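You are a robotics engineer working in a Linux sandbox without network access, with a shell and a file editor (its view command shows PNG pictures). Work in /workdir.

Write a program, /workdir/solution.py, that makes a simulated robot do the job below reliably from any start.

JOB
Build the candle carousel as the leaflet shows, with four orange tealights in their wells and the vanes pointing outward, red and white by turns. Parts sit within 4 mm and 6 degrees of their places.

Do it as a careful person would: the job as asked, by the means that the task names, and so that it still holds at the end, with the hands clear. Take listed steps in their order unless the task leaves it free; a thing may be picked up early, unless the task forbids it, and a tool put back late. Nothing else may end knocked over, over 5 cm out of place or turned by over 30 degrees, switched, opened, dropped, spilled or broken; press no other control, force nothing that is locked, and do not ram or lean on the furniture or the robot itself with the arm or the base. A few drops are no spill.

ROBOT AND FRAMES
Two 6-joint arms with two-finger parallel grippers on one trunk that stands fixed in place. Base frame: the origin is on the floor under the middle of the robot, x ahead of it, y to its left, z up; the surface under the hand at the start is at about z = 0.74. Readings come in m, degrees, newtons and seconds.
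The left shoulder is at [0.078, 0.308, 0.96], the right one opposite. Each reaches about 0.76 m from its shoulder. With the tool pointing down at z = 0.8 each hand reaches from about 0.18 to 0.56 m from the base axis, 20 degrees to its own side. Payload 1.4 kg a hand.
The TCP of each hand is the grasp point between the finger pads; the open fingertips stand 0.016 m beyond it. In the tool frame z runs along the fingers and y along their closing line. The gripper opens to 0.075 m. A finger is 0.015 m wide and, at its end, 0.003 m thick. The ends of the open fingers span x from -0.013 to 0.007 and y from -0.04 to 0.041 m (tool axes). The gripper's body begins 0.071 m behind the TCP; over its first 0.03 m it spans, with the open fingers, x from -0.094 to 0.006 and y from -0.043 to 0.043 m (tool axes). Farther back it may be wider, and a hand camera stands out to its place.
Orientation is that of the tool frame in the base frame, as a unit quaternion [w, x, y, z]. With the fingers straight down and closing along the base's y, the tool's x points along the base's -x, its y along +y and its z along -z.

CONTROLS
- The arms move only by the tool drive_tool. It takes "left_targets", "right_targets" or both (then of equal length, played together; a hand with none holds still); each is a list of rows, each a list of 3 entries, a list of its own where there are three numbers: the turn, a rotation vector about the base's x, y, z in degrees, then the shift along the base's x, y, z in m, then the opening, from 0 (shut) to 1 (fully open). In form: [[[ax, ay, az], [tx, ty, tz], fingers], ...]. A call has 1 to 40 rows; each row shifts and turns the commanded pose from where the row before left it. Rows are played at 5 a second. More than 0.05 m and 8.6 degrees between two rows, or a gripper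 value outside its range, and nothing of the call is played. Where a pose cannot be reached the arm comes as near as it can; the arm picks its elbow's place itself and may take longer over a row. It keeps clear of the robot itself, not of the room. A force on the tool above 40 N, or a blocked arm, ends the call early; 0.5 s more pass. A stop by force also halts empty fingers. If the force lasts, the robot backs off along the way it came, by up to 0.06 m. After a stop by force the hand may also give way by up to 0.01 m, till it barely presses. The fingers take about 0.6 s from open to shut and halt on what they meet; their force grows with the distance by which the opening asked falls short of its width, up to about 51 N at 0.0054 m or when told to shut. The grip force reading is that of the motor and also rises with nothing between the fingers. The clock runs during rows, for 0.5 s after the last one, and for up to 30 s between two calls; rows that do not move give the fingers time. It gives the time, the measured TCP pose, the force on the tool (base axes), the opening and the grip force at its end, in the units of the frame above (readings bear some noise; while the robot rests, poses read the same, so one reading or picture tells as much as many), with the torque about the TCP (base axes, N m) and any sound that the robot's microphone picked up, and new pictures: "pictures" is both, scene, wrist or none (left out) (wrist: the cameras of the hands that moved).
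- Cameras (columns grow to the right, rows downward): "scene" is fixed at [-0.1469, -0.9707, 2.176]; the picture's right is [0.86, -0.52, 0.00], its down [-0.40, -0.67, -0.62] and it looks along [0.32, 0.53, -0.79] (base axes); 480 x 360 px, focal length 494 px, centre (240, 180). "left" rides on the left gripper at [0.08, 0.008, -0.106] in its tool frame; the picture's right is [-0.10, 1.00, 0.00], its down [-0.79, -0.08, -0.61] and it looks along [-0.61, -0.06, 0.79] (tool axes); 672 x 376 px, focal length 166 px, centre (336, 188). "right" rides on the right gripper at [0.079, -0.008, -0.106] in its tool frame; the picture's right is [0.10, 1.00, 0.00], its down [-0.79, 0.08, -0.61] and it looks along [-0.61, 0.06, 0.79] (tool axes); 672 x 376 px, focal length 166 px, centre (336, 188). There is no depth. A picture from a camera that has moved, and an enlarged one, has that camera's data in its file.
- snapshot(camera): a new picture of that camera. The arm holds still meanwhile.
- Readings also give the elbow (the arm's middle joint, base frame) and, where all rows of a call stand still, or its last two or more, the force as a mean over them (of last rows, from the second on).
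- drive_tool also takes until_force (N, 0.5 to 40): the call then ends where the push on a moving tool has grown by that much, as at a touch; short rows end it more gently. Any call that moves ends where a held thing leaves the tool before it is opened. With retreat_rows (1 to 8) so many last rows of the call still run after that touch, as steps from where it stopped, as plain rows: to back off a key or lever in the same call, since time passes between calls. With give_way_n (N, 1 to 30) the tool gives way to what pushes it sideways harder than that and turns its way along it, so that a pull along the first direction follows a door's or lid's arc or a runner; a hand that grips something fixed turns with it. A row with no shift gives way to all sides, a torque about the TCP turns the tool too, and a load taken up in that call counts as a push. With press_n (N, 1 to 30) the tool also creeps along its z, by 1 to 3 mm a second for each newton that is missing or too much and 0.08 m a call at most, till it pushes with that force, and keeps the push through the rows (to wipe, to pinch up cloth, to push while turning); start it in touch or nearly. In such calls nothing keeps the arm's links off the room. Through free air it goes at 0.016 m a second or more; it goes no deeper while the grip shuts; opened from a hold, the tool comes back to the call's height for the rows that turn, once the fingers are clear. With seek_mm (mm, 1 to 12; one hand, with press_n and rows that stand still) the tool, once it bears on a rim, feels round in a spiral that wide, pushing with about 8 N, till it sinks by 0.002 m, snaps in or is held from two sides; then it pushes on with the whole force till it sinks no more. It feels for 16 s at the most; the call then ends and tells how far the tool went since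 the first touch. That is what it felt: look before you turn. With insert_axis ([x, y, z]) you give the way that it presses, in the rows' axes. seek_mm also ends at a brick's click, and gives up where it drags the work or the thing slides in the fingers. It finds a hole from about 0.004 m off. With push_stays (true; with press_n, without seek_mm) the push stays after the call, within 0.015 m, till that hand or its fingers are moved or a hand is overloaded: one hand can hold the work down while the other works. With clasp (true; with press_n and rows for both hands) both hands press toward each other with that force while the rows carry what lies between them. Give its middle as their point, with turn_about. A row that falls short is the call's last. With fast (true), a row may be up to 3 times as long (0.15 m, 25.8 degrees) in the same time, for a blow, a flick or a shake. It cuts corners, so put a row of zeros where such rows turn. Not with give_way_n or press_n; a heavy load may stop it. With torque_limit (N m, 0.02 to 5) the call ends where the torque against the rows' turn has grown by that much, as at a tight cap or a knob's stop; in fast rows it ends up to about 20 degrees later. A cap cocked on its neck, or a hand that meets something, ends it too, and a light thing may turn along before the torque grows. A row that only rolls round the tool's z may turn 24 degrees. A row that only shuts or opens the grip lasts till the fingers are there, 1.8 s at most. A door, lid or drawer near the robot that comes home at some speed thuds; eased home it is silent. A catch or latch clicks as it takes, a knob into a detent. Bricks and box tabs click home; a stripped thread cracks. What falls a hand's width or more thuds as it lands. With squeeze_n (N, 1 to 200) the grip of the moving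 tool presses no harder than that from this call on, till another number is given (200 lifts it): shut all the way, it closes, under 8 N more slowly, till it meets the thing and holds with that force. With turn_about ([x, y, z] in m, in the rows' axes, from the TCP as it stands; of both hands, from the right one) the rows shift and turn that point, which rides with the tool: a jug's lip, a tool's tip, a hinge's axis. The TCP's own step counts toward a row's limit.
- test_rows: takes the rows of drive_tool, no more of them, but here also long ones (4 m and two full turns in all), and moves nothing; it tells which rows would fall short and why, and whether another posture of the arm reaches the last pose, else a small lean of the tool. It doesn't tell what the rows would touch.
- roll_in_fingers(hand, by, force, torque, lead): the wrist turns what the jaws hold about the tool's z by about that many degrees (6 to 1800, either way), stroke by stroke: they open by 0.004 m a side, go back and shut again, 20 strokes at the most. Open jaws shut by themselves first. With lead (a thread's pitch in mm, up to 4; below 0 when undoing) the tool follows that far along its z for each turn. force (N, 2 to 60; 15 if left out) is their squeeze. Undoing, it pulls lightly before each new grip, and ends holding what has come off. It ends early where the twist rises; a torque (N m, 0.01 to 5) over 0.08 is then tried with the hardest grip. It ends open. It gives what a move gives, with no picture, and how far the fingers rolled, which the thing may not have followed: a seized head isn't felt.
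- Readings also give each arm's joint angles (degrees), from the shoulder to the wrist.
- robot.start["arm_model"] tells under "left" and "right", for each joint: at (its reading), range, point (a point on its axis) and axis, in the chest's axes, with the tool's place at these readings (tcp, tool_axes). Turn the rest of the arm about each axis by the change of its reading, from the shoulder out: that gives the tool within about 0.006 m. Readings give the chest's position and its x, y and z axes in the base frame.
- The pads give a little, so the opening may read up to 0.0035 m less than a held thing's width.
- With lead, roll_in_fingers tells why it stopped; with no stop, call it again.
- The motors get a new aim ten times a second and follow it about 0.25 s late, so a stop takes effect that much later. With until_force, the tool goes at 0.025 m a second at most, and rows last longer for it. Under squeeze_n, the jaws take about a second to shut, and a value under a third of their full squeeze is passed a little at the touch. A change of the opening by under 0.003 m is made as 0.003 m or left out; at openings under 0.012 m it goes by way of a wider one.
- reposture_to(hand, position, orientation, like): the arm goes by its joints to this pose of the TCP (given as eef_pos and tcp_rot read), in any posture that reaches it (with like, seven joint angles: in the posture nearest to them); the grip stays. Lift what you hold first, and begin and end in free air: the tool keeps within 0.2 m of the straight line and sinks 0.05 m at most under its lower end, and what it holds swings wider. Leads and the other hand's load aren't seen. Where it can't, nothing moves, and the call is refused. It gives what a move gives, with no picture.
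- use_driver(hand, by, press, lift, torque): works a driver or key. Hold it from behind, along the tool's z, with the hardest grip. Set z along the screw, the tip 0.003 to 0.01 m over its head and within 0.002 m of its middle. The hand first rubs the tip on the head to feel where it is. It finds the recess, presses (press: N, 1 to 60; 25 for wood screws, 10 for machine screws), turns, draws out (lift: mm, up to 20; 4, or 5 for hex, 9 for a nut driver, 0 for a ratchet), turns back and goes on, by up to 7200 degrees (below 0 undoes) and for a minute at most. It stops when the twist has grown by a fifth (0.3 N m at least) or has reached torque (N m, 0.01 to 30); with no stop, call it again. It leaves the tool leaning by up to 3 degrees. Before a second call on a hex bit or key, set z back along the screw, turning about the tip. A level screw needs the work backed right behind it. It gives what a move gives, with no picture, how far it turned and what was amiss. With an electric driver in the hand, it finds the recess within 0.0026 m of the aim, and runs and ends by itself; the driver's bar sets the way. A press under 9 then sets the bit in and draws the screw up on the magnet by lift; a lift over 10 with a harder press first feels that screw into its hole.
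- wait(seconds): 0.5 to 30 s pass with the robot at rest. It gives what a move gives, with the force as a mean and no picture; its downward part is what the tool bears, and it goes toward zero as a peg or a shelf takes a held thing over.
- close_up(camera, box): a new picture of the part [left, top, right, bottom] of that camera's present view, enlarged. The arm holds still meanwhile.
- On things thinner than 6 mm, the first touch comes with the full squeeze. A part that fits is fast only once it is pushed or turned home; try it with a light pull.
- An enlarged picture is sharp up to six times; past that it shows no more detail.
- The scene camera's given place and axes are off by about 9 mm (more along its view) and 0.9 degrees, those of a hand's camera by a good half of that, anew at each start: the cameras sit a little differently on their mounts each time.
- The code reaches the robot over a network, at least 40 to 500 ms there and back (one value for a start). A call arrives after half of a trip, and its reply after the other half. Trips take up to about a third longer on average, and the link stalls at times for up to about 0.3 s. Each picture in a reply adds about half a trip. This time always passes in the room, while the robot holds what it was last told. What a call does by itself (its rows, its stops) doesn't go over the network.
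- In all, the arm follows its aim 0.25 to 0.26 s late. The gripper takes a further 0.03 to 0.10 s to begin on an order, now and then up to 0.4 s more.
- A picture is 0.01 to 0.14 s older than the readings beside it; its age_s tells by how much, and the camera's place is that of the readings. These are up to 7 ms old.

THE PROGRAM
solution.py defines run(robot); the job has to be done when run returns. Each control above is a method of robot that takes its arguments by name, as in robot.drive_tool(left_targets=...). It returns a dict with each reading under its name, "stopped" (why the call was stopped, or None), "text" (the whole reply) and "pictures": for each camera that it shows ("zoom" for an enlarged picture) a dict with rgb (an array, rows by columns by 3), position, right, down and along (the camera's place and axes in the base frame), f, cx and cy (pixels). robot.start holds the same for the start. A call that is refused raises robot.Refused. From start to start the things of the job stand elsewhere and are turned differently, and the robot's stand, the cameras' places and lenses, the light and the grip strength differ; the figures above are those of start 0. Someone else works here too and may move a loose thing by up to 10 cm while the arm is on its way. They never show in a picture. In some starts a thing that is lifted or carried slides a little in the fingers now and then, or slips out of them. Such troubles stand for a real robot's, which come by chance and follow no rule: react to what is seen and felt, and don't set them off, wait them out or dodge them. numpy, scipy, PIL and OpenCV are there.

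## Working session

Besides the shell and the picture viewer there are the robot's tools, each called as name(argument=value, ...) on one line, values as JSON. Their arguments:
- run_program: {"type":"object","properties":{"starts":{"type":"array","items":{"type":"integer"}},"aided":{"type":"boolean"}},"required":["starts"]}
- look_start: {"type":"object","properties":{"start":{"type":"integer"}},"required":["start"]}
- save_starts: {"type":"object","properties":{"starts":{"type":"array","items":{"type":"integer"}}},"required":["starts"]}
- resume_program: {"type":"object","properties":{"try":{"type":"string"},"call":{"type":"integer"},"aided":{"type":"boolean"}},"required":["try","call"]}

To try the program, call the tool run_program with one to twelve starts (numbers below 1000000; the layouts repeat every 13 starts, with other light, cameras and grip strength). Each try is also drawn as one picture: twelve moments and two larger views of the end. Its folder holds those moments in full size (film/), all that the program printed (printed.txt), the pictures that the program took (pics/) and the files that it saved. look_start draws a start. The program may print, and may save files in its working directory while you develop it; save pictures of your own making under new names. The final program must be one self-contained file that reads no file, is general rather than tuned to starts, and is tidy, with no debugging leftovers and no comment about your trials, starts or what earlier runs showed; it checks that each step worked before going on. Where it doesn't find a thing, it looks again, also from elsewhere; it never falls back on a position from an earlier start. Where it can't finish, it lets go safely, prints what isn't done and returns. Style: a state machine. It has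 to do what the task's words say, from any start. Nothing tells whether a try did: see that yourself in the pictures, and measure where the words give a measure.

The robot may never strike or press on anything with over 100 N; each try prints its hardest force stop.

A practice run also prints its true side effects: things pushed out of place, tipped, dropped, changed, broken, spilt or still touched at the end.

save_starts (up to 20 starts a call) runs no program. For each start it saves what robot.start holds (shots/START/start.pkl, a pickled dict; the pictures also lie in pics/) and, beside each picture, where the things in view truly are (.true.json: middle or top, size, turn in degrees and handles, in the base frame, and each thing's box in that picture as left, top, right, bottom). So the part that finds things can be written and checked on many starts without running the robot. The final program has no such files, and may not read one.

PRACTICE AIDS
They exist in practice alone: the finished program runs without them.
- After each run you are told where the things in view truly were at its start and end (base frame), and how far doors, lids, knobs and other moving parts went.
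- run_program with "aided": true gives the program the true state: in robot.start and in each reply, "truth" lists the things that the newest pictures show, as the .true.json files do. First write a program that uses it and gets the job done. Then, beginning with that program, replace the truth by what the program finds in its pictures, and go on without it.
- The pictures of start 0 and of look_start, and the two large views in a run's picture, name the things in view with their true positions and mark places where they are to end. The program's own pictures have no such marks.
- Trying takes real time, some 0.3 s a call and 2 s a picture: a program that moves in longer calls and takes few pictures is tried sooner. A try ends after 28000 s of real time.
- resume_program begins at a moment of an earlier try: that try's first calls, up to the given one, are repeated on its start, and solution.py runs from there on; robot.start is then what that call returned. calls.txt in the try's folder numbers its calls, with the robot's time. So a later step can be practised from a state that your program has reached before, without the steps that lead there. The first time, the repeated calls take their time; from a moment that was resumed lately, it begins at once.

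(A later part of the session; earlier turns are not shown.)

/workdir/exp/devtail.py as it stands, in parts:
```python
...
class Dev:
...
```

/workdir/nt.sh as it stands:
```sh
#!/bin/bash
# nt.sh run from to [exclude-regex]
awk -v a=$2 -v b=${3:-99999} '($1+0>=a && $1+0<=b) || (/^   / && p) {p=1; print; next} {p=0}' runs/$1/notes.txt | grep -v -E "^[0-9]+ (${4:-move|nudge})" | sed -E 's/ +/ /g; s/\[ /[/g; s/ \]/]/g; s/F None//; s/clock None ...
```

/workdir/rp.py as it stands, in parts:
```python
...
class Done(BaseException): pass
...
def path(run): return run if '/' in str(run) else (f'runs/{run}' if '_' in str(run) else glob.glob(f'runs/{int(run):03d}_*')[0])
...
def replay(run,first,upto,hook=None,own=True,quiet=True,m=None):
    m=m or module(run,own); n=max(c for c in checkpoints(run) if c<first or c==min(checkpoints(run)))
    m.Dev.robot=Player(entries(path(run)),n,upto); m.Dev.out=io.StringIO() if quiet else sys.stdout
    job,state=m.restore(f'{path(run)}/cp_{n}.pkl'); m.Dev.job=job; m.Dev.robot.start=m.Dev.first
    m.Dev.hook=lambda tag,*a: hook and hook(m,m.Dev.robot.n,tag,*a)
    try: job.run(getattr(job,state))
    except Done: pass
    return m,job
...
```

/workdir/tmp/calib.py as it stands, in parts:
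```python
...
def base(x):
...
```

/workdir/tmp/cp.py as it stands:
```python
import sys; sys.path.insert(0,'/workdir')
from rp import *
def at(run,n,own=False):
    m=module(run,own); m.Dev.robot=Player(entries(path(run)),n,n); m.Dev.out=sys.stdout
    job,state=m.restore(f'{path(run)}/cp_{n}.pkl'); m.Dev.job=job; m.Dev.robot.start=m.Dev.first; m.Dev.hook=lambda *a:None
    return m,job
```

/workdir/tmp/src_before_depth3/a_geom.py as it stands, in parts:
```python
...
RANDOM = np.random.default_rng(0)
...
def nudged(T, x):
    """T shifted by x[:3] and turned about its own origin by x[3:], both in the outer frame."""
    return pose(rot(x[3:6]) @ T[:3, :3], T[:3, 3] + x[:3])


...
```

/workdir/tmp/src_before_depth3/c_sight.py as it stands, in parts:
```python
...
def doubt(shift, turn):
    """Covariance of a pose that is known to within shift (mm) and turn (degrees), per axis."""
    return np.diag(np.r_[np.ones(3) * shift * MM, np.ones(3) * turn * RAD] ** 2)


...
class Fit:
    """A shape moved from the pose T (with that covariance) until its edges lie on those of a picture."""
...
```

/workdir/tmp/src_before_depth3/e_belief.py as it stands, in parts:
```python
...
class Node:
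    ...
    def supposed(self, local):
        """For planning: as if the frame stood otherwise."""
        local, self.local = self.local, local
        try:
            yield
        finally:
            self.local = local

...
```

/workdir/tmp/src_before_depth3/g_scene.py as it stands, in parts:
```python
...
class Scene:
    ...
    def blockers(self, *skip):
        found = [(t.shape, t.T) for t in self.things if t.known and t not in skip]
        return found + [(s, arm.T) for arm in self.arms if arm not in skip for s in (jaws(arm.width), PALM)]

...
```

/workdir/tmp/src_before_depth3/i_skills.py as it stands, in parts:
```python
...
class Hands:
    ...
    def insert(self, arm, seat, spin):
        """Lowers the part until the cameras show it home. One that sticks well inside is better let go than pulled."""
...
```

```bash
cd /workdir && W=170 ./nt.sh 039_start4033 1296 1400 "move|nudge|find|steer|surprise|track" | head -120; echo ......; W=170 ./nt.sh 039_start4033 1878 1950 "move|nudge|find|steer|surprise|track|measure" | tail -50
```

```text
1298 measure right base NO sup 0.15 shown 6.37 r 0.33 [0.77 -0.09 0.38 0. -0.08 -0.07]
1298 base again 0.51
1298 measure right hub ok sup 0.93 shown 0.43 r 0.24 [-2.32 3.68 -0.39 0.38 0.07 0.5]
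1298 measure right tealight NO sup 0.22 shown 0.90 r 0.36 [-0.13 0.35 -0.79 -0.02 0.04 -0.01]
1298 measure right tealight NO sup 0.42 shown 0.90 r 0.30 [1.84 0.24 1.73 0.01 -0.3 0.15]
1298 seated tealight [0.93 0.29] [0.73 -0.35 0.47 -0.29 -0.06 0.] true[592. 37. 767.] d[-9.17 -2.48 0.63] yaw -140.0 tilt 0
1298 measure right tealight NO sup 0.08 shown 0.90 r 0.36 [0.06 -0.13 0.32 0.02 0.01 -0.03]
1298 measure right tealight NO sup 0.22 shown 0.90 r 0.30 [0.31 -1.09 2.14 0.03 0. -0.04]
1298 measure right tree NO sup 0.44 shown 1.16 r 0.30 [-0.11 -0.15 0.51 -0.25 -0.26 0.03]
1301 measure left base NO sup 0.18 shown 5.09 r 0.34 [1.41 1.26 0.08 0.11 -0.13 0.14]
1301 base again 0.49
1301 measure left hub ok sup 0.97 shown 0.44 r 0.26 [3.07 -3.14 2.8 -0.22 -0.71 -0.23]
1301 measure left tealight NO sup 0.08 shown 0.90 r 0.34 [0.4 -0.28 -0.16 -0. -0.02 -0.02]
1301 measure left tealight NO sup 0.22 shown 0.90 r 0.28 [-0.7 0.21 0.31 -0.02 0.06 0.05]
1301 measure left tealight NO sup 0.01 shown 0.90 r 0.33 [0.12 -0.3 -0.03 -0.02 0.01 0.02]
1301 measure left tree NO sup 0.28 shown 1.15 r 0.31 [0.23 -0. 0.02 0.17 0.01 0.03]
1304 measure right base NO sup 0.29 shown 5.13 r 0.31 [-0.35 3.72 2.88 0.34 -0.23 0.38]
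1304 base again 0.56
1304 measure right hub ok sup 0.94 shown 0.56 r 0.27 [1.65 2.46 3.09 0.36 -0.5 0.12]
1304 measure right tealight NO sup 0.27 shown 0.35 r 0.36 [-1.51 -2.63 2.03 0.01 -0.09 0.02]
1304 measure right tealight NO sup 0.29 shown 0.90 r 0.33 [0.59 1.08 -0.53 0.02 -0.02 -0.01]
1304 measure right tealight NO sup 0.04 shown 0.90 r 0.25 [-0.23 0.48 -0.37 0.02 0.08 -0.04]
1304 measure right tree NO sup 0.69 shown 1.20 r 0.29 [1.12 2.15 -0.21 -0.37 0.22 -0.12]
1304 seated tree [0.75 0.41] [0.61 -0.35 0.86 -0.17 -0.37 0.02] true[553. 96. 804.] d[-16.41 -7.19 0.77] yaw 141.0 tilt 0
1304 unsure ['tealight', 'tealight', 'tealight']
1304 state CHECK tealight  real 2929 cpu 250
1305 measure left base NO sup 0.14 shown 4.41 r 0.57 [0.78 1.45 0.3 0.12 -0.13 -0.02]
1305 measure left tealight NO sup 0.44 shown 0.90 r 0.58 [2.8 9.65 8.27 0.56 -0.77 0.57]
1306 measure right base NO sup 0.15 shown 2.50 r 0.32 [-0.07 0.01 0.25 0.06 -0.03 -0.02]
1306 measure right tealight NO sup 0.38 shown 0.46 r 0.37 [-1.85 -10.85 4.97 2.25 8.84 -0.08]
1306 seated tealight [9.02 2.7] [6.79 -5.94 -0.31 -2.13 1.66 0.] true[611. 136. 767.] d[-18.79 -6.34 -0.15] yaw -55.0 tilt 0
1308 measure left base NO sup 0.10 shown 1.45 r 0.21 [-0.61 0.11 0.26 0.01 -0.01 -0.13]
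1308 measure left tealight NO sup 0.13 shown 0.90 r 0.20 [1.9 0.86 1.85 0.09 -0.33 0.08]
1310 measure right base NO sup 0.17 shown 1.75 r 0.27 [0.33 -1.2 -0.84 -0.1 0.06 -0.14]
1310 measure right tealight ok sup 1.00 shown 0.90 r 0.29 [4.67 7.04 -2.83 0.23 -0.8 -3.08]
1310 seated tealight [11.92 1.23] [11.74 -0.58 -3.54 -0.57 1.09 0.] true[611. 136. 767.] d[-13.88 -1.09 -3.38] yaw -55.0 tilt 0
1312 measure left base NO sup 0.15 shown 2.77 r 0.24 [-0.03 0.17 -0.14 0.05 0.04 0.02]
1312 measure left tealight ok sup 1.00 shown 0.90 r 0.20 [3.3 -0.05 0.03 0.69 -0.62 0.44]
1314 measure right base NO sup 0.43 shown 1.17 r 0.16 [-1.16 2.55 1.06 -0.07 0.05 0.31]
1314 measure right tealight ok sup 0.97 shown 0.46 r 0.22 [3.86 3.23 3.28 -0.13 -0.58 -0.42]
1314 seated tealight [12.16 1.14] [12.01 -0.45 -3.42 -0.48 1.03 0.] true[611. 136. 767.] d[-13.59 -0.95 -3.25] yaw -55.0 tilt 0
1314 setback the tealight does not sit in its place
1314 state RECOVER tealight  real 2957 cpu 260
1318 measure right hub ok sup 0.98 shown 0.58 r 0.24 [1.38 1.21 -2.11 -0.1 -0.42 -0.35]
1318 rotor [2.78 -2.07 2.67 -2.15 2.65 -2.07]
1318 state TRACE tealight  real 2967 cpu 263
1318 state LOCATE tealight  real 2967 cpu 263
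1321 inspect tealight 0 0.89
1321 measure left tealight ok sup 1.00 shown 0.90 r 0.21 [0.03 -0.02 -0.02 0.02 0. 0.02]
1323 measure left tealight ok sup 1.00 shown 0.90 r 0.21 [3.83 3.53 -1.06 0.27 -0.11 2.5]
1323 inspect tealight 0.36 0.53
1323 measure left tealight ok sup 1.00 shown 0.90 r 0.21 [0. -0. -0.03 0.06 0.02 -0.]
1325 measure left tealight ok sup 1.00 shown 0.90 r 0.21 [7.23 4.53 3.07 -0.04 -1.23 0.41]
1325 inspect tealight 0.51 0.35
1325 setback the tealight is not where it was
1325 state RECOVER tealight  real 2987 cpu 268
1329 measure left base NO sup 0.19 shown 7.00 r 0.30 [0.35 1.25 -0.12 0.17 -0.05 0.04]
1329 base again 0.33
1331 measure left hub NO sup 0.66 shown 0.64 r 0.22 [7.09 7.24 -1.71 1.81 -1.93 2.74]
1331 rotor [1.8 -1.89 1.67 -1.99 1.73 -1.86]
1331 state TRACE tealight  real 3001 cpu 272
1333 measure left base NO sup 0.22 shown 5.37 r 0.37 [0.65 0.06 -0.08 0.01 -0.07 0.01]
1333 measure left leaflet ok sup 0.71 shown 2.55 r 0.47 [-2.87 -1.37 -1.96 0.01 0.28 -0.19]
1333 measure left vane board NO sup 0.00 shown 0.00 r 0.52 [0. 0. 0. 0. 0. 0.]
1333 measure left spindle board NO sup 0.00 shown 0.00 r 0.33 [0. 0. 0. 0. 0. 0.]
1335 measure left base NO sup 0.14 shown 4.23 r 0.32 [0.66 -0.75 0.89 -0.09 -0.12 -0.]
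1335 measure left leaflet ok sup 1.00 shown 1.36 r 0.35 [-2.76 0.26 -2.65 0.03 0.42 0.04]
1335 measure left vane board NO sup 0.04 shown 0.96 r 0.50 [0.42 0.65 -0.92 0.09 -0. 0.03]
1335 measure left spindle board NO sup 0.00 shown 0.00 r 0.30 [0. 0. 0. 0. 0. 0.]
1337 measure left base NO sup 0.16 shown 3.89 r 0.47 [0.9 -1.81 0.56 -0.18 -0.11 -0.06]
1337 measure left leaflet ok sup 0.70 shown 1.59 r 0.56 [-0.7 0.02 -0.68 -0.05 0.09 0.08]
1337 measure left vane board NO sup 0.16 shown 0.82 r 0.58 [0.45 1. -0.96 0.1 -0.01 -0.]
1337 measure left spindle board ok sup 1.00 shown 0.25 r 0.45 [0.36 1.77 0.72 0.17 -0.05 0.14]
1339 measure left base NO sup 0.25 shown 3.49 r 0.47 [0.6 0.87 -0.23 0.07 -0.02 0.08]
1339 measure left leaflet ok sup 0.70 shown 1.21 r 0.65 [0.8 -0.23 0.99 0.07 -0.15 -0.09]
1339 measure left vane board NO sup 0.00 shown 0.00 r 0.59 [0. 0. 0. 0. 0. 0.]
1339 measure left spindle board ok sup 0.99 shown 2.84 r 0.41 [-0.34 -1.99 -0.56 -0.18 0.03 -0.2]
1341 measure left base NO sup 0.20 shown 3.55 r 0.38 [-1.02 0.95 -1.39 0.1 0.2 0.08]
1341 measure left leaflet ok sup 1.00 shown 0.39 r 0.60 [1.23 -0.13 1.22 -0.01 -0.15 0.]
1341 measure left vane board NO sup 0.00 shown 0.00 r 0.50 [0. 0. 0. 0. 0. 0.]
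1341 measure left spindle board ok sup 1.00 shown 0.56 r 0.35 [-0.97 -1.22 -0.63 -0.11 0.16 -0.07]
1343 measure left base NO sup 0.00 shown 0.00 r 0.35 [0. 0. 0. 0. 0. 0.]
1343 measure left leaflet NO sup 0.00 shown 0.00 r 0.52 [0. 0. 0. 0. 0. 0.]
1343 measure left vane board NO sup 0.00 shown 0.00 r 0.51 [0. 0. 0. 0. 0. 0.]
1343 measure left spindle board ok sup 1.00 shown 2.31 r 0.28 [0.36 0.1 0.95 0.1 -0.11 -0.09]
1345 measure left base NO sup 0.00 shown 0.00 r 0.34 [0. 0. 0. 0. 0. 0.]
1345 measure left leaflet NO sup 0.47 shown 0.68 r 0.48 [0.41 -0.42 0.59 -0.06 -0.04 0.01]
1345 measure left vane board NO sup 0.00 shown 0.00 r 0.48 [0. 0. 0. 0. 0. 0.]
1345 measure left spindle board ok sup 1.00 shown 1.73 r 0.32 [-0.72 0.23 1.56 0.08 -0.03 0.13]
1347 measure left base NO sup 0.00 shown 0.00 r 0.37 [0. 0. 0. 0. 0. 0.]
1347 measure left leaflet NO sup 0.00 shown 0.00 r 0.42 [0. 0. 0. 0. 0. 0.]
1347 measure left vane board NO sup 0.00 shown 0.00 r 0.54 [0. 0. 0. 0. 0. 0.]
1347 measure left spindle board ok sup 1.00 shown 3.15 r 0.31 [-0.62 -0.5 -1.53 -0.37 -0.04 -0.11]
1350 measure left base NO sup 0.00 shown 0.00 r 0.57 [0. 0. 0. 0. 0. 0.]
1350 measure left leaflet ok sup 0.77 shown 0.30 r 0.72 [-1.35 0.44 -0.64 -0.02 0.12 0.01]
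1350 measure left vane board NO sup 0.00 shown 0.00 r 0.75 [0. 0. 0. 0. 0. 0.]
1350 measure left spindle board ok sup 1.00 shown 4.18 r 0.38 [-0.23 1.28 -0.19 0.25 0.06 -0.09]
1352 measure left base NO sup 0.18 shown 3.64 r 0.32 [-0.92 0.78 -1.05 0.12 0.14 0.]
1352 measure left leaflet NO sup 0.00 shown 0.00 r 0.50 [0. 0. 0. 0. 0. 0.]
1352 measure left vane board NO sup 0.22 shown 2.73 r 0.46 [1.21 -0.83 1.44 -0.11 -0.15 0.01]
1352 measure left spindle board NO sup 0.00 shown 0.00 r 0.31 [0. 0. 0. 0. 0. 0.]
1354 measure left base NO sup 0.17 shown 5.85 r 0.34 [1.7 0.67 1.02 0. -0.21 0.1]
1354 measure left leaflet NO sup 0.63 shown 1.77 r 0.52 [0.42 -0.04 0.53 -0.05 -0.04 0.04]
1354 measure left vane board NO sup 0.27 shown 1.80 r 0.50 [-0.59 0.39 -0.5 0.07 -0.03 -0.11]
1354 measure left spindle board NO sup 0.00 shown 0.00 r 0.28 [0. 0. 0. 0. 0. 0.]
1356 measure left base NO sup 0.00 shown 0.00 r 0.50 [0. 0. 0. 0. 0. 0.]
1356 measure left leaflet NO sup 0.00 shown 0.00 r 0.72 [0. 0. 0. 0. 0. 0.]
1356 measure left vane board NO sup 0.00 shown 0.00 r 0.62 [0. 0. 0. 0. 0. 0.]
1356 measure left spindle board ok sup 0.99 shown 2.89 r 0.42 [0.98 -1.32 0.63 -0.02 -0.06 -0.23]
1358 measure left base NO sup 0.28 shown 4.50 r 0.43 [2.61 0.98 0.44 0.09 -0.36 0.05]
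1358 measure left leaflet ok sup 0.73 shown 1.50 r 0.51 [-1.09 3.87 -6.01 0.39 0.47 0.4]
1358 measure left vane board NO sup 0.00 shown 0.00 r 0.63 [0. 0. 0. 0. 0. 0.]
1358 measure left spindle board ok sup 1.00 shown 2.46 r 0.28 [1.69 -1.18 0.95 -0.06 -0.34 -0.29]
1360 measure left base NO sup 0.00 shown 0.00 r 0.58 [0. 0. 0. 0. 0. 0.]
1360 measure left leaflet NO sup 0.00 shown 0.00 r 0.79 [0. 0. 0. 0. 0. 0.]
1360 measure left vane board NO sup 0.00 shown 0.00 r 0.73 [0. 0. 0. 0. 0. 0.]
1360 measure left spindle board ok sup 1.00 shown 1.64 r 0.42 [0.35 -1.21 0.01 -0.06 -0.02 -0.17]
1362 measure left base NO sup 0.00 shown 0.00 r 0.38 [0. 0. 0. 0. 0. 0.]
1362 measure left leaflet NO sup 0.00 shown 0.00 r 0.47 [0. 0. 0. 0. 0. 0.]
1362 measure left vane board NO sup 0.00 shown 0.00 r 0.56 [0. 0. 0. 0. 0. 0.]
......
1878 inspect tealight 0.92 0.93
1878 settle -15.8
1878 things 
 tealight [603.44 138.04 763.45] z[0.01 -0. 1.] yaw -1 true[611. 136. 767.] d[-7.56 2.04 -3.55] yaw -55.0 tilt 0
1878 state PLAN tealight  real 4071 cpu 454
1878 state DISLODGE tealight  real 4072 cpu 455
1878 setback no way is found to take or push the tealight
1878 state RECOVER tealight  real 4073 cpu 456
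1882 rotor [1.35 -1.87 2.2 -2.26 1.74 -2.26]
1882 state TRACE tealight  real 4080 cpu 458
1882 state LOCATE tealight  real 4080 cpu 458
1884 inspect tealight 0 0.32
1884 setback the tealight is not where it was
1884 state RECOVER tealight  real 4086 cpu 460
1889 base again 0.55
1891 rotor [2.7 -2.01 2.18 -1.74 2.86 -1.65]
1891 state TRACE tealight  real 4099 cpu 462
1931 state CHECK tealight  real 4170 cpu 464
1933 seated tealight [2.34 2.13] [1.19 1.99 0.29 2.11 -0.29 -0.] true[611. 136. 767.] d[-23.95 1.28 0.48] yaw -55.0 tilt 0
1933 state CHOOSE tealight  real 4171 cpu 464
1933 state REVIEW tealight  real 4171 cpu 464
1936 base again 0.49
1936 seated tree [1.16 0.46] [0.65 -0.42 1.4 -0.28 -0.36 0.03] true[553. 96. 804.] d[-16.66 -5.96 1.42] yaw 141.0 tilt 0
1936 seated red vane [0.53 2.29] [-0.42 -0.57 0.52 1.93 -1.23 0.1] true[521. 43. 910.] d[-15.19 11.51 -0.67] yaw -122.0 tilt 3
1936 seated white vane [0.55 5.26] [-0.94 1.05 0.17 -4.89 1.4 1.34] true[587. 147. 910.] d[-9.69 8.44 -4.53] yaw 58.0 tilt 3
1936 seated finial [1.05 0.17] [-0.01 -0.02 1.05 0.11 0.13 -0.] true[554. 95. 924.] d[-12.15 9.63 -1.12] yaw -128.0 tilt 1
1939 base again 0.39
1939 seated tealight [7.21 3.57] [7.09 1.13 0.63 1.49 3.24 -0.] true[611. 136. 767.] d[-17.55 0.47 0.8] yaw -55.0 tilt 0
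1939 seated tealight [3.03 3.] [-2.55 1.63 -0.29 -2.99 0.14 0.] true[592. 37. 767.] d[-11.66 0.06 -0.11] yaw -140.0 tilt 0
1939 seated red vane [0.42 2.97] [-0.35 0.54 0.4 -2.55 -1.38 -0.63] true[526. 150. 911.] d[-8.43 10.57 -5.47] yaw 118.0 tilt 2
1939 seated white vane [0.88 3.34] [-0.39 -0.22 0.83 0.35 -3.31 0.26] true[493. 98. 911.] d[-11.01 10.23 -5.61] yaw 178.0 tilt 3
1939 seated white vane [1.26 2.36] [-0.83 -2.55 0.05 -1.42 1.89 0.07] true[582. 41. 909.] d[-12.29 4.23 -1.6] yaw -62.0 tilt 4
1939 seated red vane [0.82 3.76] [0.3 0.03 0.75 2.11 3.04 0.68] true[615. 93. 909.] d[-9.22 6.02 -3.11] yaw -2.0 tilt 4
1942 base again 0.33
1945 base again 0.27
1945 seated tealight [11.77 4.2] [11.59 1.79 -1.91 2.34 3.49 -0.] true[611. 136. 767.] d[-12.98 1. -1.74] yaw -55.0 tilt 0
1945 seated tealight [3.76 2.9] [-3.08 2.16 -0.22 -2.31 1.75 0.] true[592. 37. 767.] d[-11.93 0.5 -0.04] yaw -140.0 tilt 0
1945 unsure ['tealight', 'tealight', 'tealight', 'tealight']
1945 state FINISH tealight  real 4206 cpu 472
```

```bash
cd /workdir && grep -h " unsure " runs/03[2-9]_*/notes.txt | cut -d' ' -f2- | sort | uniq -c | sort -rn | head -20; echo; grep -c "base again" runs/03[2-9]_*/notes.txt | grep -v ":0"; grep "base again" runs/03[2-9]_*/notes.txt | grep -v 4033 | head -40; ls runs/039_start4007/cp_* | tr '\n' ' ' | sed 's/runs.039_start4007.//g'; cat tmp/pl.py
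```

```text
     46 unsure []
      2 unsure ['tealight', 'tealight', 'tealight']
      2 unsure ['tealight', 'tealight', 'tealight', 'tealight']

runs/032_start1405/notes.txt:1
runs/032_start1414/notes.txt:1
runs/033_start1505/notes.txt:1
runs/033_start1509/notes.txt:2
runs/033_start1512/notes.txt:1
runs/036_start2016/notes.txt:1
runs/036_start2035/notes.txt:1
runs/039_start4011/notes.txt:1
runs/039_start4033/notes.txt:27
runs/032_start1405/notes.txt:7 base again 0.9
runs/032_start1414/notes.txt:27 base again 0.93
runs/033_start1505/notes.txt:27 base again 0.93
runs/033_start1509/notes.txt:7 base again 0.9
runs/033_start1509/notes.txt:11 base again 0.93
runs/033_start1512/notes.txt:27 base again 0.93
runs/036_start2016/notes.txt:7 base again 0.88
runs/036_start2035/notes.txt:27 base again 0.86
runs/039_start4011/notes.txt:28 base again 0.84
cp_0.pkl cp_1000.pkl cp_1006.pkl cp_107.pkl cp_109.pkl cp_114.pkl cp_123.pkl cp_156.pkl cp_158.pkl cp_164.pkl cp_173.pkl cp_195.pkl cp_197.pkl cp_203.pkl cp_213.pkl cp_23.pkl cp_250.pkl cp_252.pkl cp_259.pkl cp_273.pkl cp_311.pkl cp_313.pkl cp_316.pkl cp_318.pkl cp_320.pkl cp_325.pkl cp_334.pkl cp_364.pkl cp_366.pkl cp_371.pkl cp_380.pkl cp_405.pkl cp_407.pkl cp_413.pkl cp_423.pkl cp_45.pkl cp_458.pkl cp_460.pkl cp_467.pkl cp_477.pkl cp_491.pkl cp_528.pkl cp_530.pkl cp_535.pkl cp_546.pkl cp_565.pkl cp_579.pkl cp_61.pkl cp_614.pkl cp_616.pkl cp_623.pkl cp_637.pkl cp_650.pkl cp_663.pkl cp_67.pkl cp_689.pkl cp_691.pkl cp_698.pkl cp_716.pkl cp_720.pkl cp_727.pkl cp_740.pkl cp_757.pkl cp_76.pkl cp_764.pkl cp_767.pkl cp_773.pkl cp_786.pkl cp_798.pkl cp_813.pkl cp_826.pkl cp_867.pkl cp_869.pkl cp_875.pkl cp_890.pkl cp_903.pkl cp_940.pkl cp_942.pkl cp_948.pkl cp_961.pkl cp_998.pkl import sys,re,time; sys.path.insert(0,'/workdir/tmp')
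from cp import *
for run in sys.argv[1:]:
    L=open(f'/workdir/runs/{run}/notes.txt').read().split('\n')
    for i,l in enumerate(L):
        if ' state PLAN' in l and 'vane' in l:
            n=int(l.split()[0]); m,job=at(run,n); t=time.time(); got=[]
            m.Dev.hook=lambda tag,*a: got.append(a) if tag=='plan' else None
            m.Dev.out=open('/dev/null','w')
            job.seat=None
            p=job.best_plan([job.part],job.ROUNDS)
            print(run,L[i+1],'| new',got[-1:] ,'%.1fs'%(time.time()-t),flush=True)
```

```bash
cd /workdir && cat src/e_belief.py && sed -n 1,163p src/d_parts.py
```

```text
# ---------------------------------------------------------------- what is known, and how well

class Setback(Exception):
    """A step did not work out."""


class Vanished(Setback):
    """A thing is not to be seen where it should be."""


class Cramped(Setback):
    """The robot would not let an arm go on."""


class Belief:
    """One Kalman filter over the flaws of both arms and the poses of all things."""

    def __init__(self):
        self.P, self.members = np.zeros((0, 0)), []

    def enrol(self, member, covariance):
        n = len(self.P)
        self.P = block_diag(self.P, covariance)
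        self.members.append(member)
        return slice(n, len(self.P))

    def correct(self, H, values, noise):
        PH = self.P @ H.T
        gain = PH @ np.linalg.inv(H @ PH + noise)
        self.P = self.P - gain @ PH.T
        self.P = (self.P + self.P.T) / 2
        for member in self.members:
            member.absorb(gain[member.slot] @ values)

    def fade(self, slot, keep, covariance):
        """Keeps only that share of what is known of the slot, and adds new doubt."""
        self.P[slot] *= np.reshape(keep, (-1, 1))
        self.P[:, slot] *= keep
        self.P[slot, slot] += covariance


class Node:
    """A frame that rides on a parent frame, or stands in the room if it has none."""

    def __init__(self, belief, local, parent, covariance):
        self.belief, self.local, self.parent = belief, local, parent
        self.slot = belief.enrol(self, covariance)

    @property
    def T(self):
        return self.parent.T @ self.local if self.parent else self.local

    def absorb(self, step):
        self.local = nudged(self.local, step)

    def own_jacobian(self):
        return np.eye(6)

    def jacobian(self, point):
        """How the filter's state shifts this frame at a point of the room, and turns it."""
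        J = self.parent.jacobian(point) if self.parent else np.zeros((6, len(self.belief.P)))
        J[:, self.slot] += carry(point - self.T[:3, 3]) @ self.axes() @ self.own_jacobian()
        return J

    def axes(self):
        return np.kron(np.eye(2), self.parent.T[:3, :3] if self.parent else np.eye(3))

    def against(self, other):
        """The jacobian of this frame as seen from another."""
        point = self.T[:3, 3]
        return self.jacobian(point) - (other.jacobian(point) if other else 0)

    def attach(self, parent):
        """From now on the frame rides on that parent."""
        T, J, M = self.T, self.against(parent), np.eye(len(self.belief.P))
        self.parent, self.local = parent, inv(parent.T) @ T if parent else T
        M[self.slot] = self.axes().T @ J
        self.belief.P = M @ self.belief.P @ M.T

    def reset(self, local, parent, covariance):
        self.local, self.parent = local, parent
        self.belief.fade(self.slot, 0.0, covariance)

    def loosen(self, covariance):
        self.belief.fade(self.slot, 1.0, covariance)

    @contextlib.contextmanager
    def supposed(self, local):
        """For planning: as if the frame stood otherwise."""
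        local, self.local = self.local, local
        try:
            yield
        finally:
            self.local = local

    def spun(self, spin):
        return self.local @ pose(rot(EZ * spin))


class Thing(Node):
    """One thing of the job. seat is its place once it has been put there. One that was seen but is no longer known
    keeps its last pose, and is kept clear of there."""

    def __init__(self, belief, kind):
        super().__init__(belief, np.eye(4), None, doubt(1, 1))
        self.kind, self.shape = kind, kind.shape
        self.seen, self.known, self.seat = False, False, None

    def lose(self):
        self.attach(None)
        self.known = False

    @property
    def middle(self):
        return apply(self.T, self.shape.middle)

    @property
    def corners(self):
        return apply(self.T, self.shape.corners)

    def sight(self, point=None, radius=0.05):
        """Points that stand for the thing (near a point) when a view of it is planned, and the thing."""
        P = apply(self.T, np.vstack([self.shape.skin, self.shape.rows[::3, :3]]))
        P = P if point is None else P[np.linalg.norm(P - point, axis=1) < radius]
        return P[RANDOM.permutation(len(P))[:60]], self


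# ---------------------------------------------------------------- the things of the job

TABLE = 0.74
WELLS = [np.array([a, b, 0]) * 50.26 for a in (1, -1) for b in (1, -1)]
SOCKETS = [k * math.pi / 3 for k in range(6)]
SOCKET_RADIUS = 21.6
BLADE_AXIS, BLADE_PITCH = 6.25, 30 * RAD


def square(half, z):
    return [(-half, -half, z), (half, -half, z), (half, half, z), (-half, half, z)]


def base_shape():
    s = Shape(3)
    s.box((-82, -82, -26), (82, 82, 0), keep=lambda a, b: max(a[2], b[2]) == 0)
    rings = [(np.zeros(3), 31.97, 28.19, 'red')] + [(well, 24.67, 21.56, 'yellow') for well in WELLS]
    for centre, outer, inner, tone in rings:
        s.circle(centre, outer, tone=tone)
        s.circle(centre, inner, out=-1, tone=tone)
    return s.done()


def board_shape(*racks):
    s = Shape(4)
    s.box((-130, -110, -9), (130, 110, 0), keep=lambda a, b: min(a[2], b[2]) == 0)
    for x0, x1, y0, y1, height in racks:
        s.box((x0, y0, 0), (x1, y1, height))
    return s.done()


def leaflet_shape():
    s = Shape(5)
    lean = np.array([math.sin(31 * RAD), 0, math.cos(31 * RAD)])
    ends = [[(0, y, 0), (200, y, 0), 300 * lean + y * EY] for y in (-240, 240)]
    s.prism(*ends, keep=lambda a, b: a[0] == b[0] == 0)
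    for y in (-210, 210):
        s.line(y * EY, 100 * lean + y * EY, cross(lean, EY), cross(lean, EY), y * EY, 'any')
    return s.done()


def tealight_shape():
    s = Shape(vague=0.45)
    s.turned([(19, 0), (19, 14.7)], rims=False)
    s.cones.clear()
    s.circle(14.8 * EZ, 18.6, tone='warm')
    return s.done()


def spindle_shape():
    s = Shape()
    s.turned([(1.5, 0), (3, 3), (3, 147), (1, 150)], 'yellow', rims=False)
    s.circle(150 * EZ, 1, (1, 0.5), (0, 1), tone='any')
    s.circle(np.zeros(3), 1.5, (0, -1), (1, -0.5), tone='any')
    return s.done()


def shaft_shape():
    """The spindle's sides, drawn on beyond both of its ends."""
    s = Shape()
    s.turned([(3, -30), (3, 180)], 'yellow', rims=False)
    return s.done()


def tree_shape():
    s = Shape()
    s.turned([(12, 0), (12, 12), (25, 12), (25, 22), (20, 28), (20, 38), (15, 44), (15, 54),
              (10, 60), (10, 70), (5, 76)])
    return s.done()


def hub_shape():
    s = Shape()
    s.turned([(29.9, -30), (29.9, -1), (28.9, 0)])
    for a in SOCKETS:
        s.socket(SOCKET_RADIUS * heading(a), heading(a))
    return s.done()


def finial_shape():
    s = Shape()
    s.turned([(1.5, -10), (3, -8.5), (3, 0), (8, 0), (8, 25), (1, 41)], 'yellow', rims=False)
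    s.circle(np.zeros(3), 8, (0, -1), (1, 0), tone='yellow')
    return s.done()


def vane_shape():
    s = Shape()
    s.box((-4, -4, 0), (28.7, 4, 12.5))
    s.prism(square(4, -12), square(4, 0))
    s.prism(square(2.5, -13.5), square(4, -12))
    rim = [(26, 9.1), (72, 22), (80, 18), (84, 8)]
    rim = [(x, -y) for x, y in rim] + rim[::-1]
    s.prism(*[[rot(BLADE_PITCH * EX) @ (x, y, z) + BLADE_AXIS * EZ for x, y in rim] for z in (-1.07, 1.07)])
    return s.done()


def turns(yaws, rolls=(0,), pitches=(0,)):
    return [rot(y * RAD * EZ) @ rot(p * RAD * EY) @ rot(r * RAD * EX) for y in yaws for p in pitches for r in rolls]


class Kind:
    """What a sort of thing looks like and how it may lie. patch is the part of it that has its colour;
    a level one is searched for as if seen from straight above."""

    def __init__(self, name, shape, colour, blob, lies, pixel=2.0, patch=None, folds=0, mark=0.75, level=False):
        self.name, self.shape, self.colour, self.pixel, self.folds = name, shape, colour, pixel * MM, folds
        self.patch = patch or shape.pieces
        points = np.vstack(self.patch)
        self.heart = (points.min(0) + points.max(0)) / 2
        self.span = np.linalg.norm(points - self.heart, axis=1).max()
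        self.blob, self.mark, self.level = blob * MM, mark, level or np.ptp(points[:, 2]) < 0.1 * self.span
        self.squeeze = 12 if colour == 'wax' else 25
        self.lies = [(R, -((shape.corners - self.heart) @ R[2]).min()) for R in lies]

    def turn_between(self, A, B):
        """By how much two poses differ in their turn, leaving out what looks the same (folds: 0 is round)."""
        return np.linalg.norm(gap(self.nearest(A, B), B)[3:])

    def nearest(self, T, other):
        """Of the poses that look the same as T, the one that is turned most like the other."""
        M = T[:3, :3].T @ other[:3, :3]
        spin = math.atan2(M[1, 0] - M[0, 1], M[0, 0] + M[1, 1])
        return T @ pose(rot(EZ * (spin - (wrap(spin, 2 * math.pi / self.folds) if self.folds else 0))))


def disc(r, z):
    return [np.array([r * heading(a) + z * EZ for a in np.arange(20) * math.pi / 10]) * MM]


def leaning(*leans):
    return turns([0]) + turns(range(0, 360, 15), pitches=leans)


BOARD_TOP = np.array(square(1, 0)) * (0.13, 0.11, 1)
LEAFLET_FOOT = [np.array([(x, y, 1.66 * x) for x in (0, 0.015) for y in (-0.21, 0.21)])]
VANE_LIES = turns(range(0, 360, 12), range(0, 360, 30), (-14, 0, 14))

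BASE = Kind('base', base_shape(), 'wood', 55, turns(range(0, 90, 5)), 5, folds=4, mark=0.65, level=True)
VANE_BOARD = Kind('vane board', board_shape((-93, 103, -24, -4, 15), (-93, 103, 88, 108, 15)), 'black', 80,
                  turns(range(-40, 41, 5)), 6, [BOARD_TOP.clip(None, (1, 0.086, 1))], 1, 0.52)
SPINDLE_BOARD = Kind('spindle board', board_shape((80.5, 109, -20.5, 101, 22)), 'black', 80,
                     turns(range(-40, 41, 5)), 6, [BOARD_TOP], 1, 0.6)
LEAFLET = Kind('leaflet', leaflet_shape(), 'white', 40, turns(range(-21, 22, 3)), 5, LEAFLET_FOOT, 1, 0.45)
TEALIGHT = Kind('tealight', tealight_shape(), 'wax', 11, leaning(15, 30), 1.2, disc(18.4, 15))
SPINDLE = Kind('spindle', spindle_shape(), 'brass', 4, turns([0]) + turns(range(0, 180, 4), pitches=(78, 90, 102)),
               1.8, mark=0.64)
TREE = Kind('tree', tree_shape(), 'green', 14, leaning(18, 40, 65, 88, 106), mark=0.68)
HUB = Kind('hub', hub_shape(), 'wood', 18, leaning(15, 30, 90), folds=6)
FINIAL = Kind('finial', finial_shape(), 'brass', 6, leaning(75, 90, 105), 1.2)
RED_VANE = Kind('red vane', vane_shape(), 'red', 10, VANE_LIES, folds=1)
WHITE_VANE = Kind('white vane', RED_VANE.shape, 'white', 10, VANE_LIES, folds=1)

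SHAFT = shaft_shape()
BOARDS = (VANE_BOARD, SPINDLE_BOARD)
FLAT = (BASE, LEAFLET) + BOARDS
VANES = (RED_VANE, WHITE_VANE)
PLAY = {SPINDLE: doubt(0.5, 2), HUB: doubt((2.5, 2.5, 0.7), (2.5, 2.5, 5))}
VANE_HOLES = [pose(rot(-EZ * math.pi / 2), (x, y, 0.015)) for x in (-0.076, 0.004, 0.084) for y in (-0.014, 0.098)]
RACKED = {SPINDLE: [pose(None, (0.0947, 0.076, 0.002))], FINIAL: [pose(None, (0.0947, 0.006, 0.022))],
          RED_VANE: VANE_HOLES, WHITE_VANE: VANE_HOLES}
```

```bash
cd /workdir && cat > tmp/bs.py <<'E'
import sys,time; sys.path.insert(0,'/workdir')
from rp import *
run='039_start4033'
for call in (741,1298,1301,1304,1329,1889):
    def hook(m,n,tag,*a):
        if n==call and tag=='base again':
            fr=sys._getframe(2)
            while 'view' not in fr.f_locals or 'arm' not in fr.f_locals: fr=fr.f_back
            view,arm=fr.f_locals['view'],fr.f_locals['arm']; sc=m.Dev.job.scene; base=sc.base; np=m.np
            m.Dev.hook=lambda *a:None
            t=time.time(); T0=base.T.copy()
            cov=m.doubt((15,15,1.5),(0.5,0.5,8))
            steps=m.RANDOM.multivariate_normal(np.zeros(6),cov,80)
            out=[]
            for s in steps:
                T=m.nudged(T0,s)
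                with base.supposed(T): bl=sc.blockers(base)
                f=m.Fit(view,base.shape,T,cov/4+m.doubt(2,0.5),bl)
                out.append((f.support,f.shown,f.T))
            out.sort(key=lambda o:-o[0])
            print(call,arm.side,'%.1fs'%(time.time()-t),[(round(o[0],2),(o[2][:3,3]*1e3).round().astype(int).tolist(),round(np.arctan2(o[2][1,0],o[2][0,0])/m.RAD)) for o in out[:5]],flush=True)
            raise Done()
    replay(run,call,call+1,hook)
E
./py tmp/bs.py; ./py rp.py 039_start4033 741,1298,1301,1304 raw
```

```text
741 left 2.2s [(np.float64(0.19), [512, 68, 765], 8), (np.float64(0.19), [556, 105, 766], 9), (np.float64(0.18), [510, 85, 765], 9), (np.float64(0.17), [549, 78, 763], -10), (np.float64(0.17), [563, 88, 765], 6)]
1298 right 2.3s [(np.float64(0.74), [544, 102, 766], -11), (np.float64(0.72), [544, 102, 765], -11), (np.float64(0.7), [544, 101, 766], -11), (np.float64(0.69), [544, 102, 766], -11), (np.float64(0.69), [544, 102, 766], -11)]
1301 left 2.2s [(np.float64(0.66), [544, 101, 767], -11), (np.float64(0.66), [545, 101, 766], -11), (np.float64(0.66), [544, 101, 767], -11), (np.float64(0.43), [545, 100, 766], -5), (np.float64(0.42), [545, 100, 766], -2)]
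1304 right 2.1s [(np.float64(0.81), [545, 100, 766], -11), (np.float64(0.76), [545, 101, 765], -11), (np.float64(0.74), [545, 101, 765], -11), (np.float64(0.74), [545, 101, 765], -11), (np.float64(0.73), [545, 101, 765], -11)]
1329 left 2.3s [(np.float64(0.58), [545, 102, 766], -11), (np.float64(0.55), [545, 102, 765], -11), (np.float64(0.53), [545, 102, 766], -11), (np.float64(0.52), [546, 102, 765], -11), (np.float64(0.51), [545, 102, 766], -11)]
1889 right 2.2s [(np.float64(0.79), [544, 100, 765], -11), (np.float64(0.77), [544, 99, 766], -11), (np.float64(0.76), [544, 100, 765], -11), (np.float64(0.74), [544, 100, 765], -11), (np.float64(0.74), [544, 100, 765], -11)]
```

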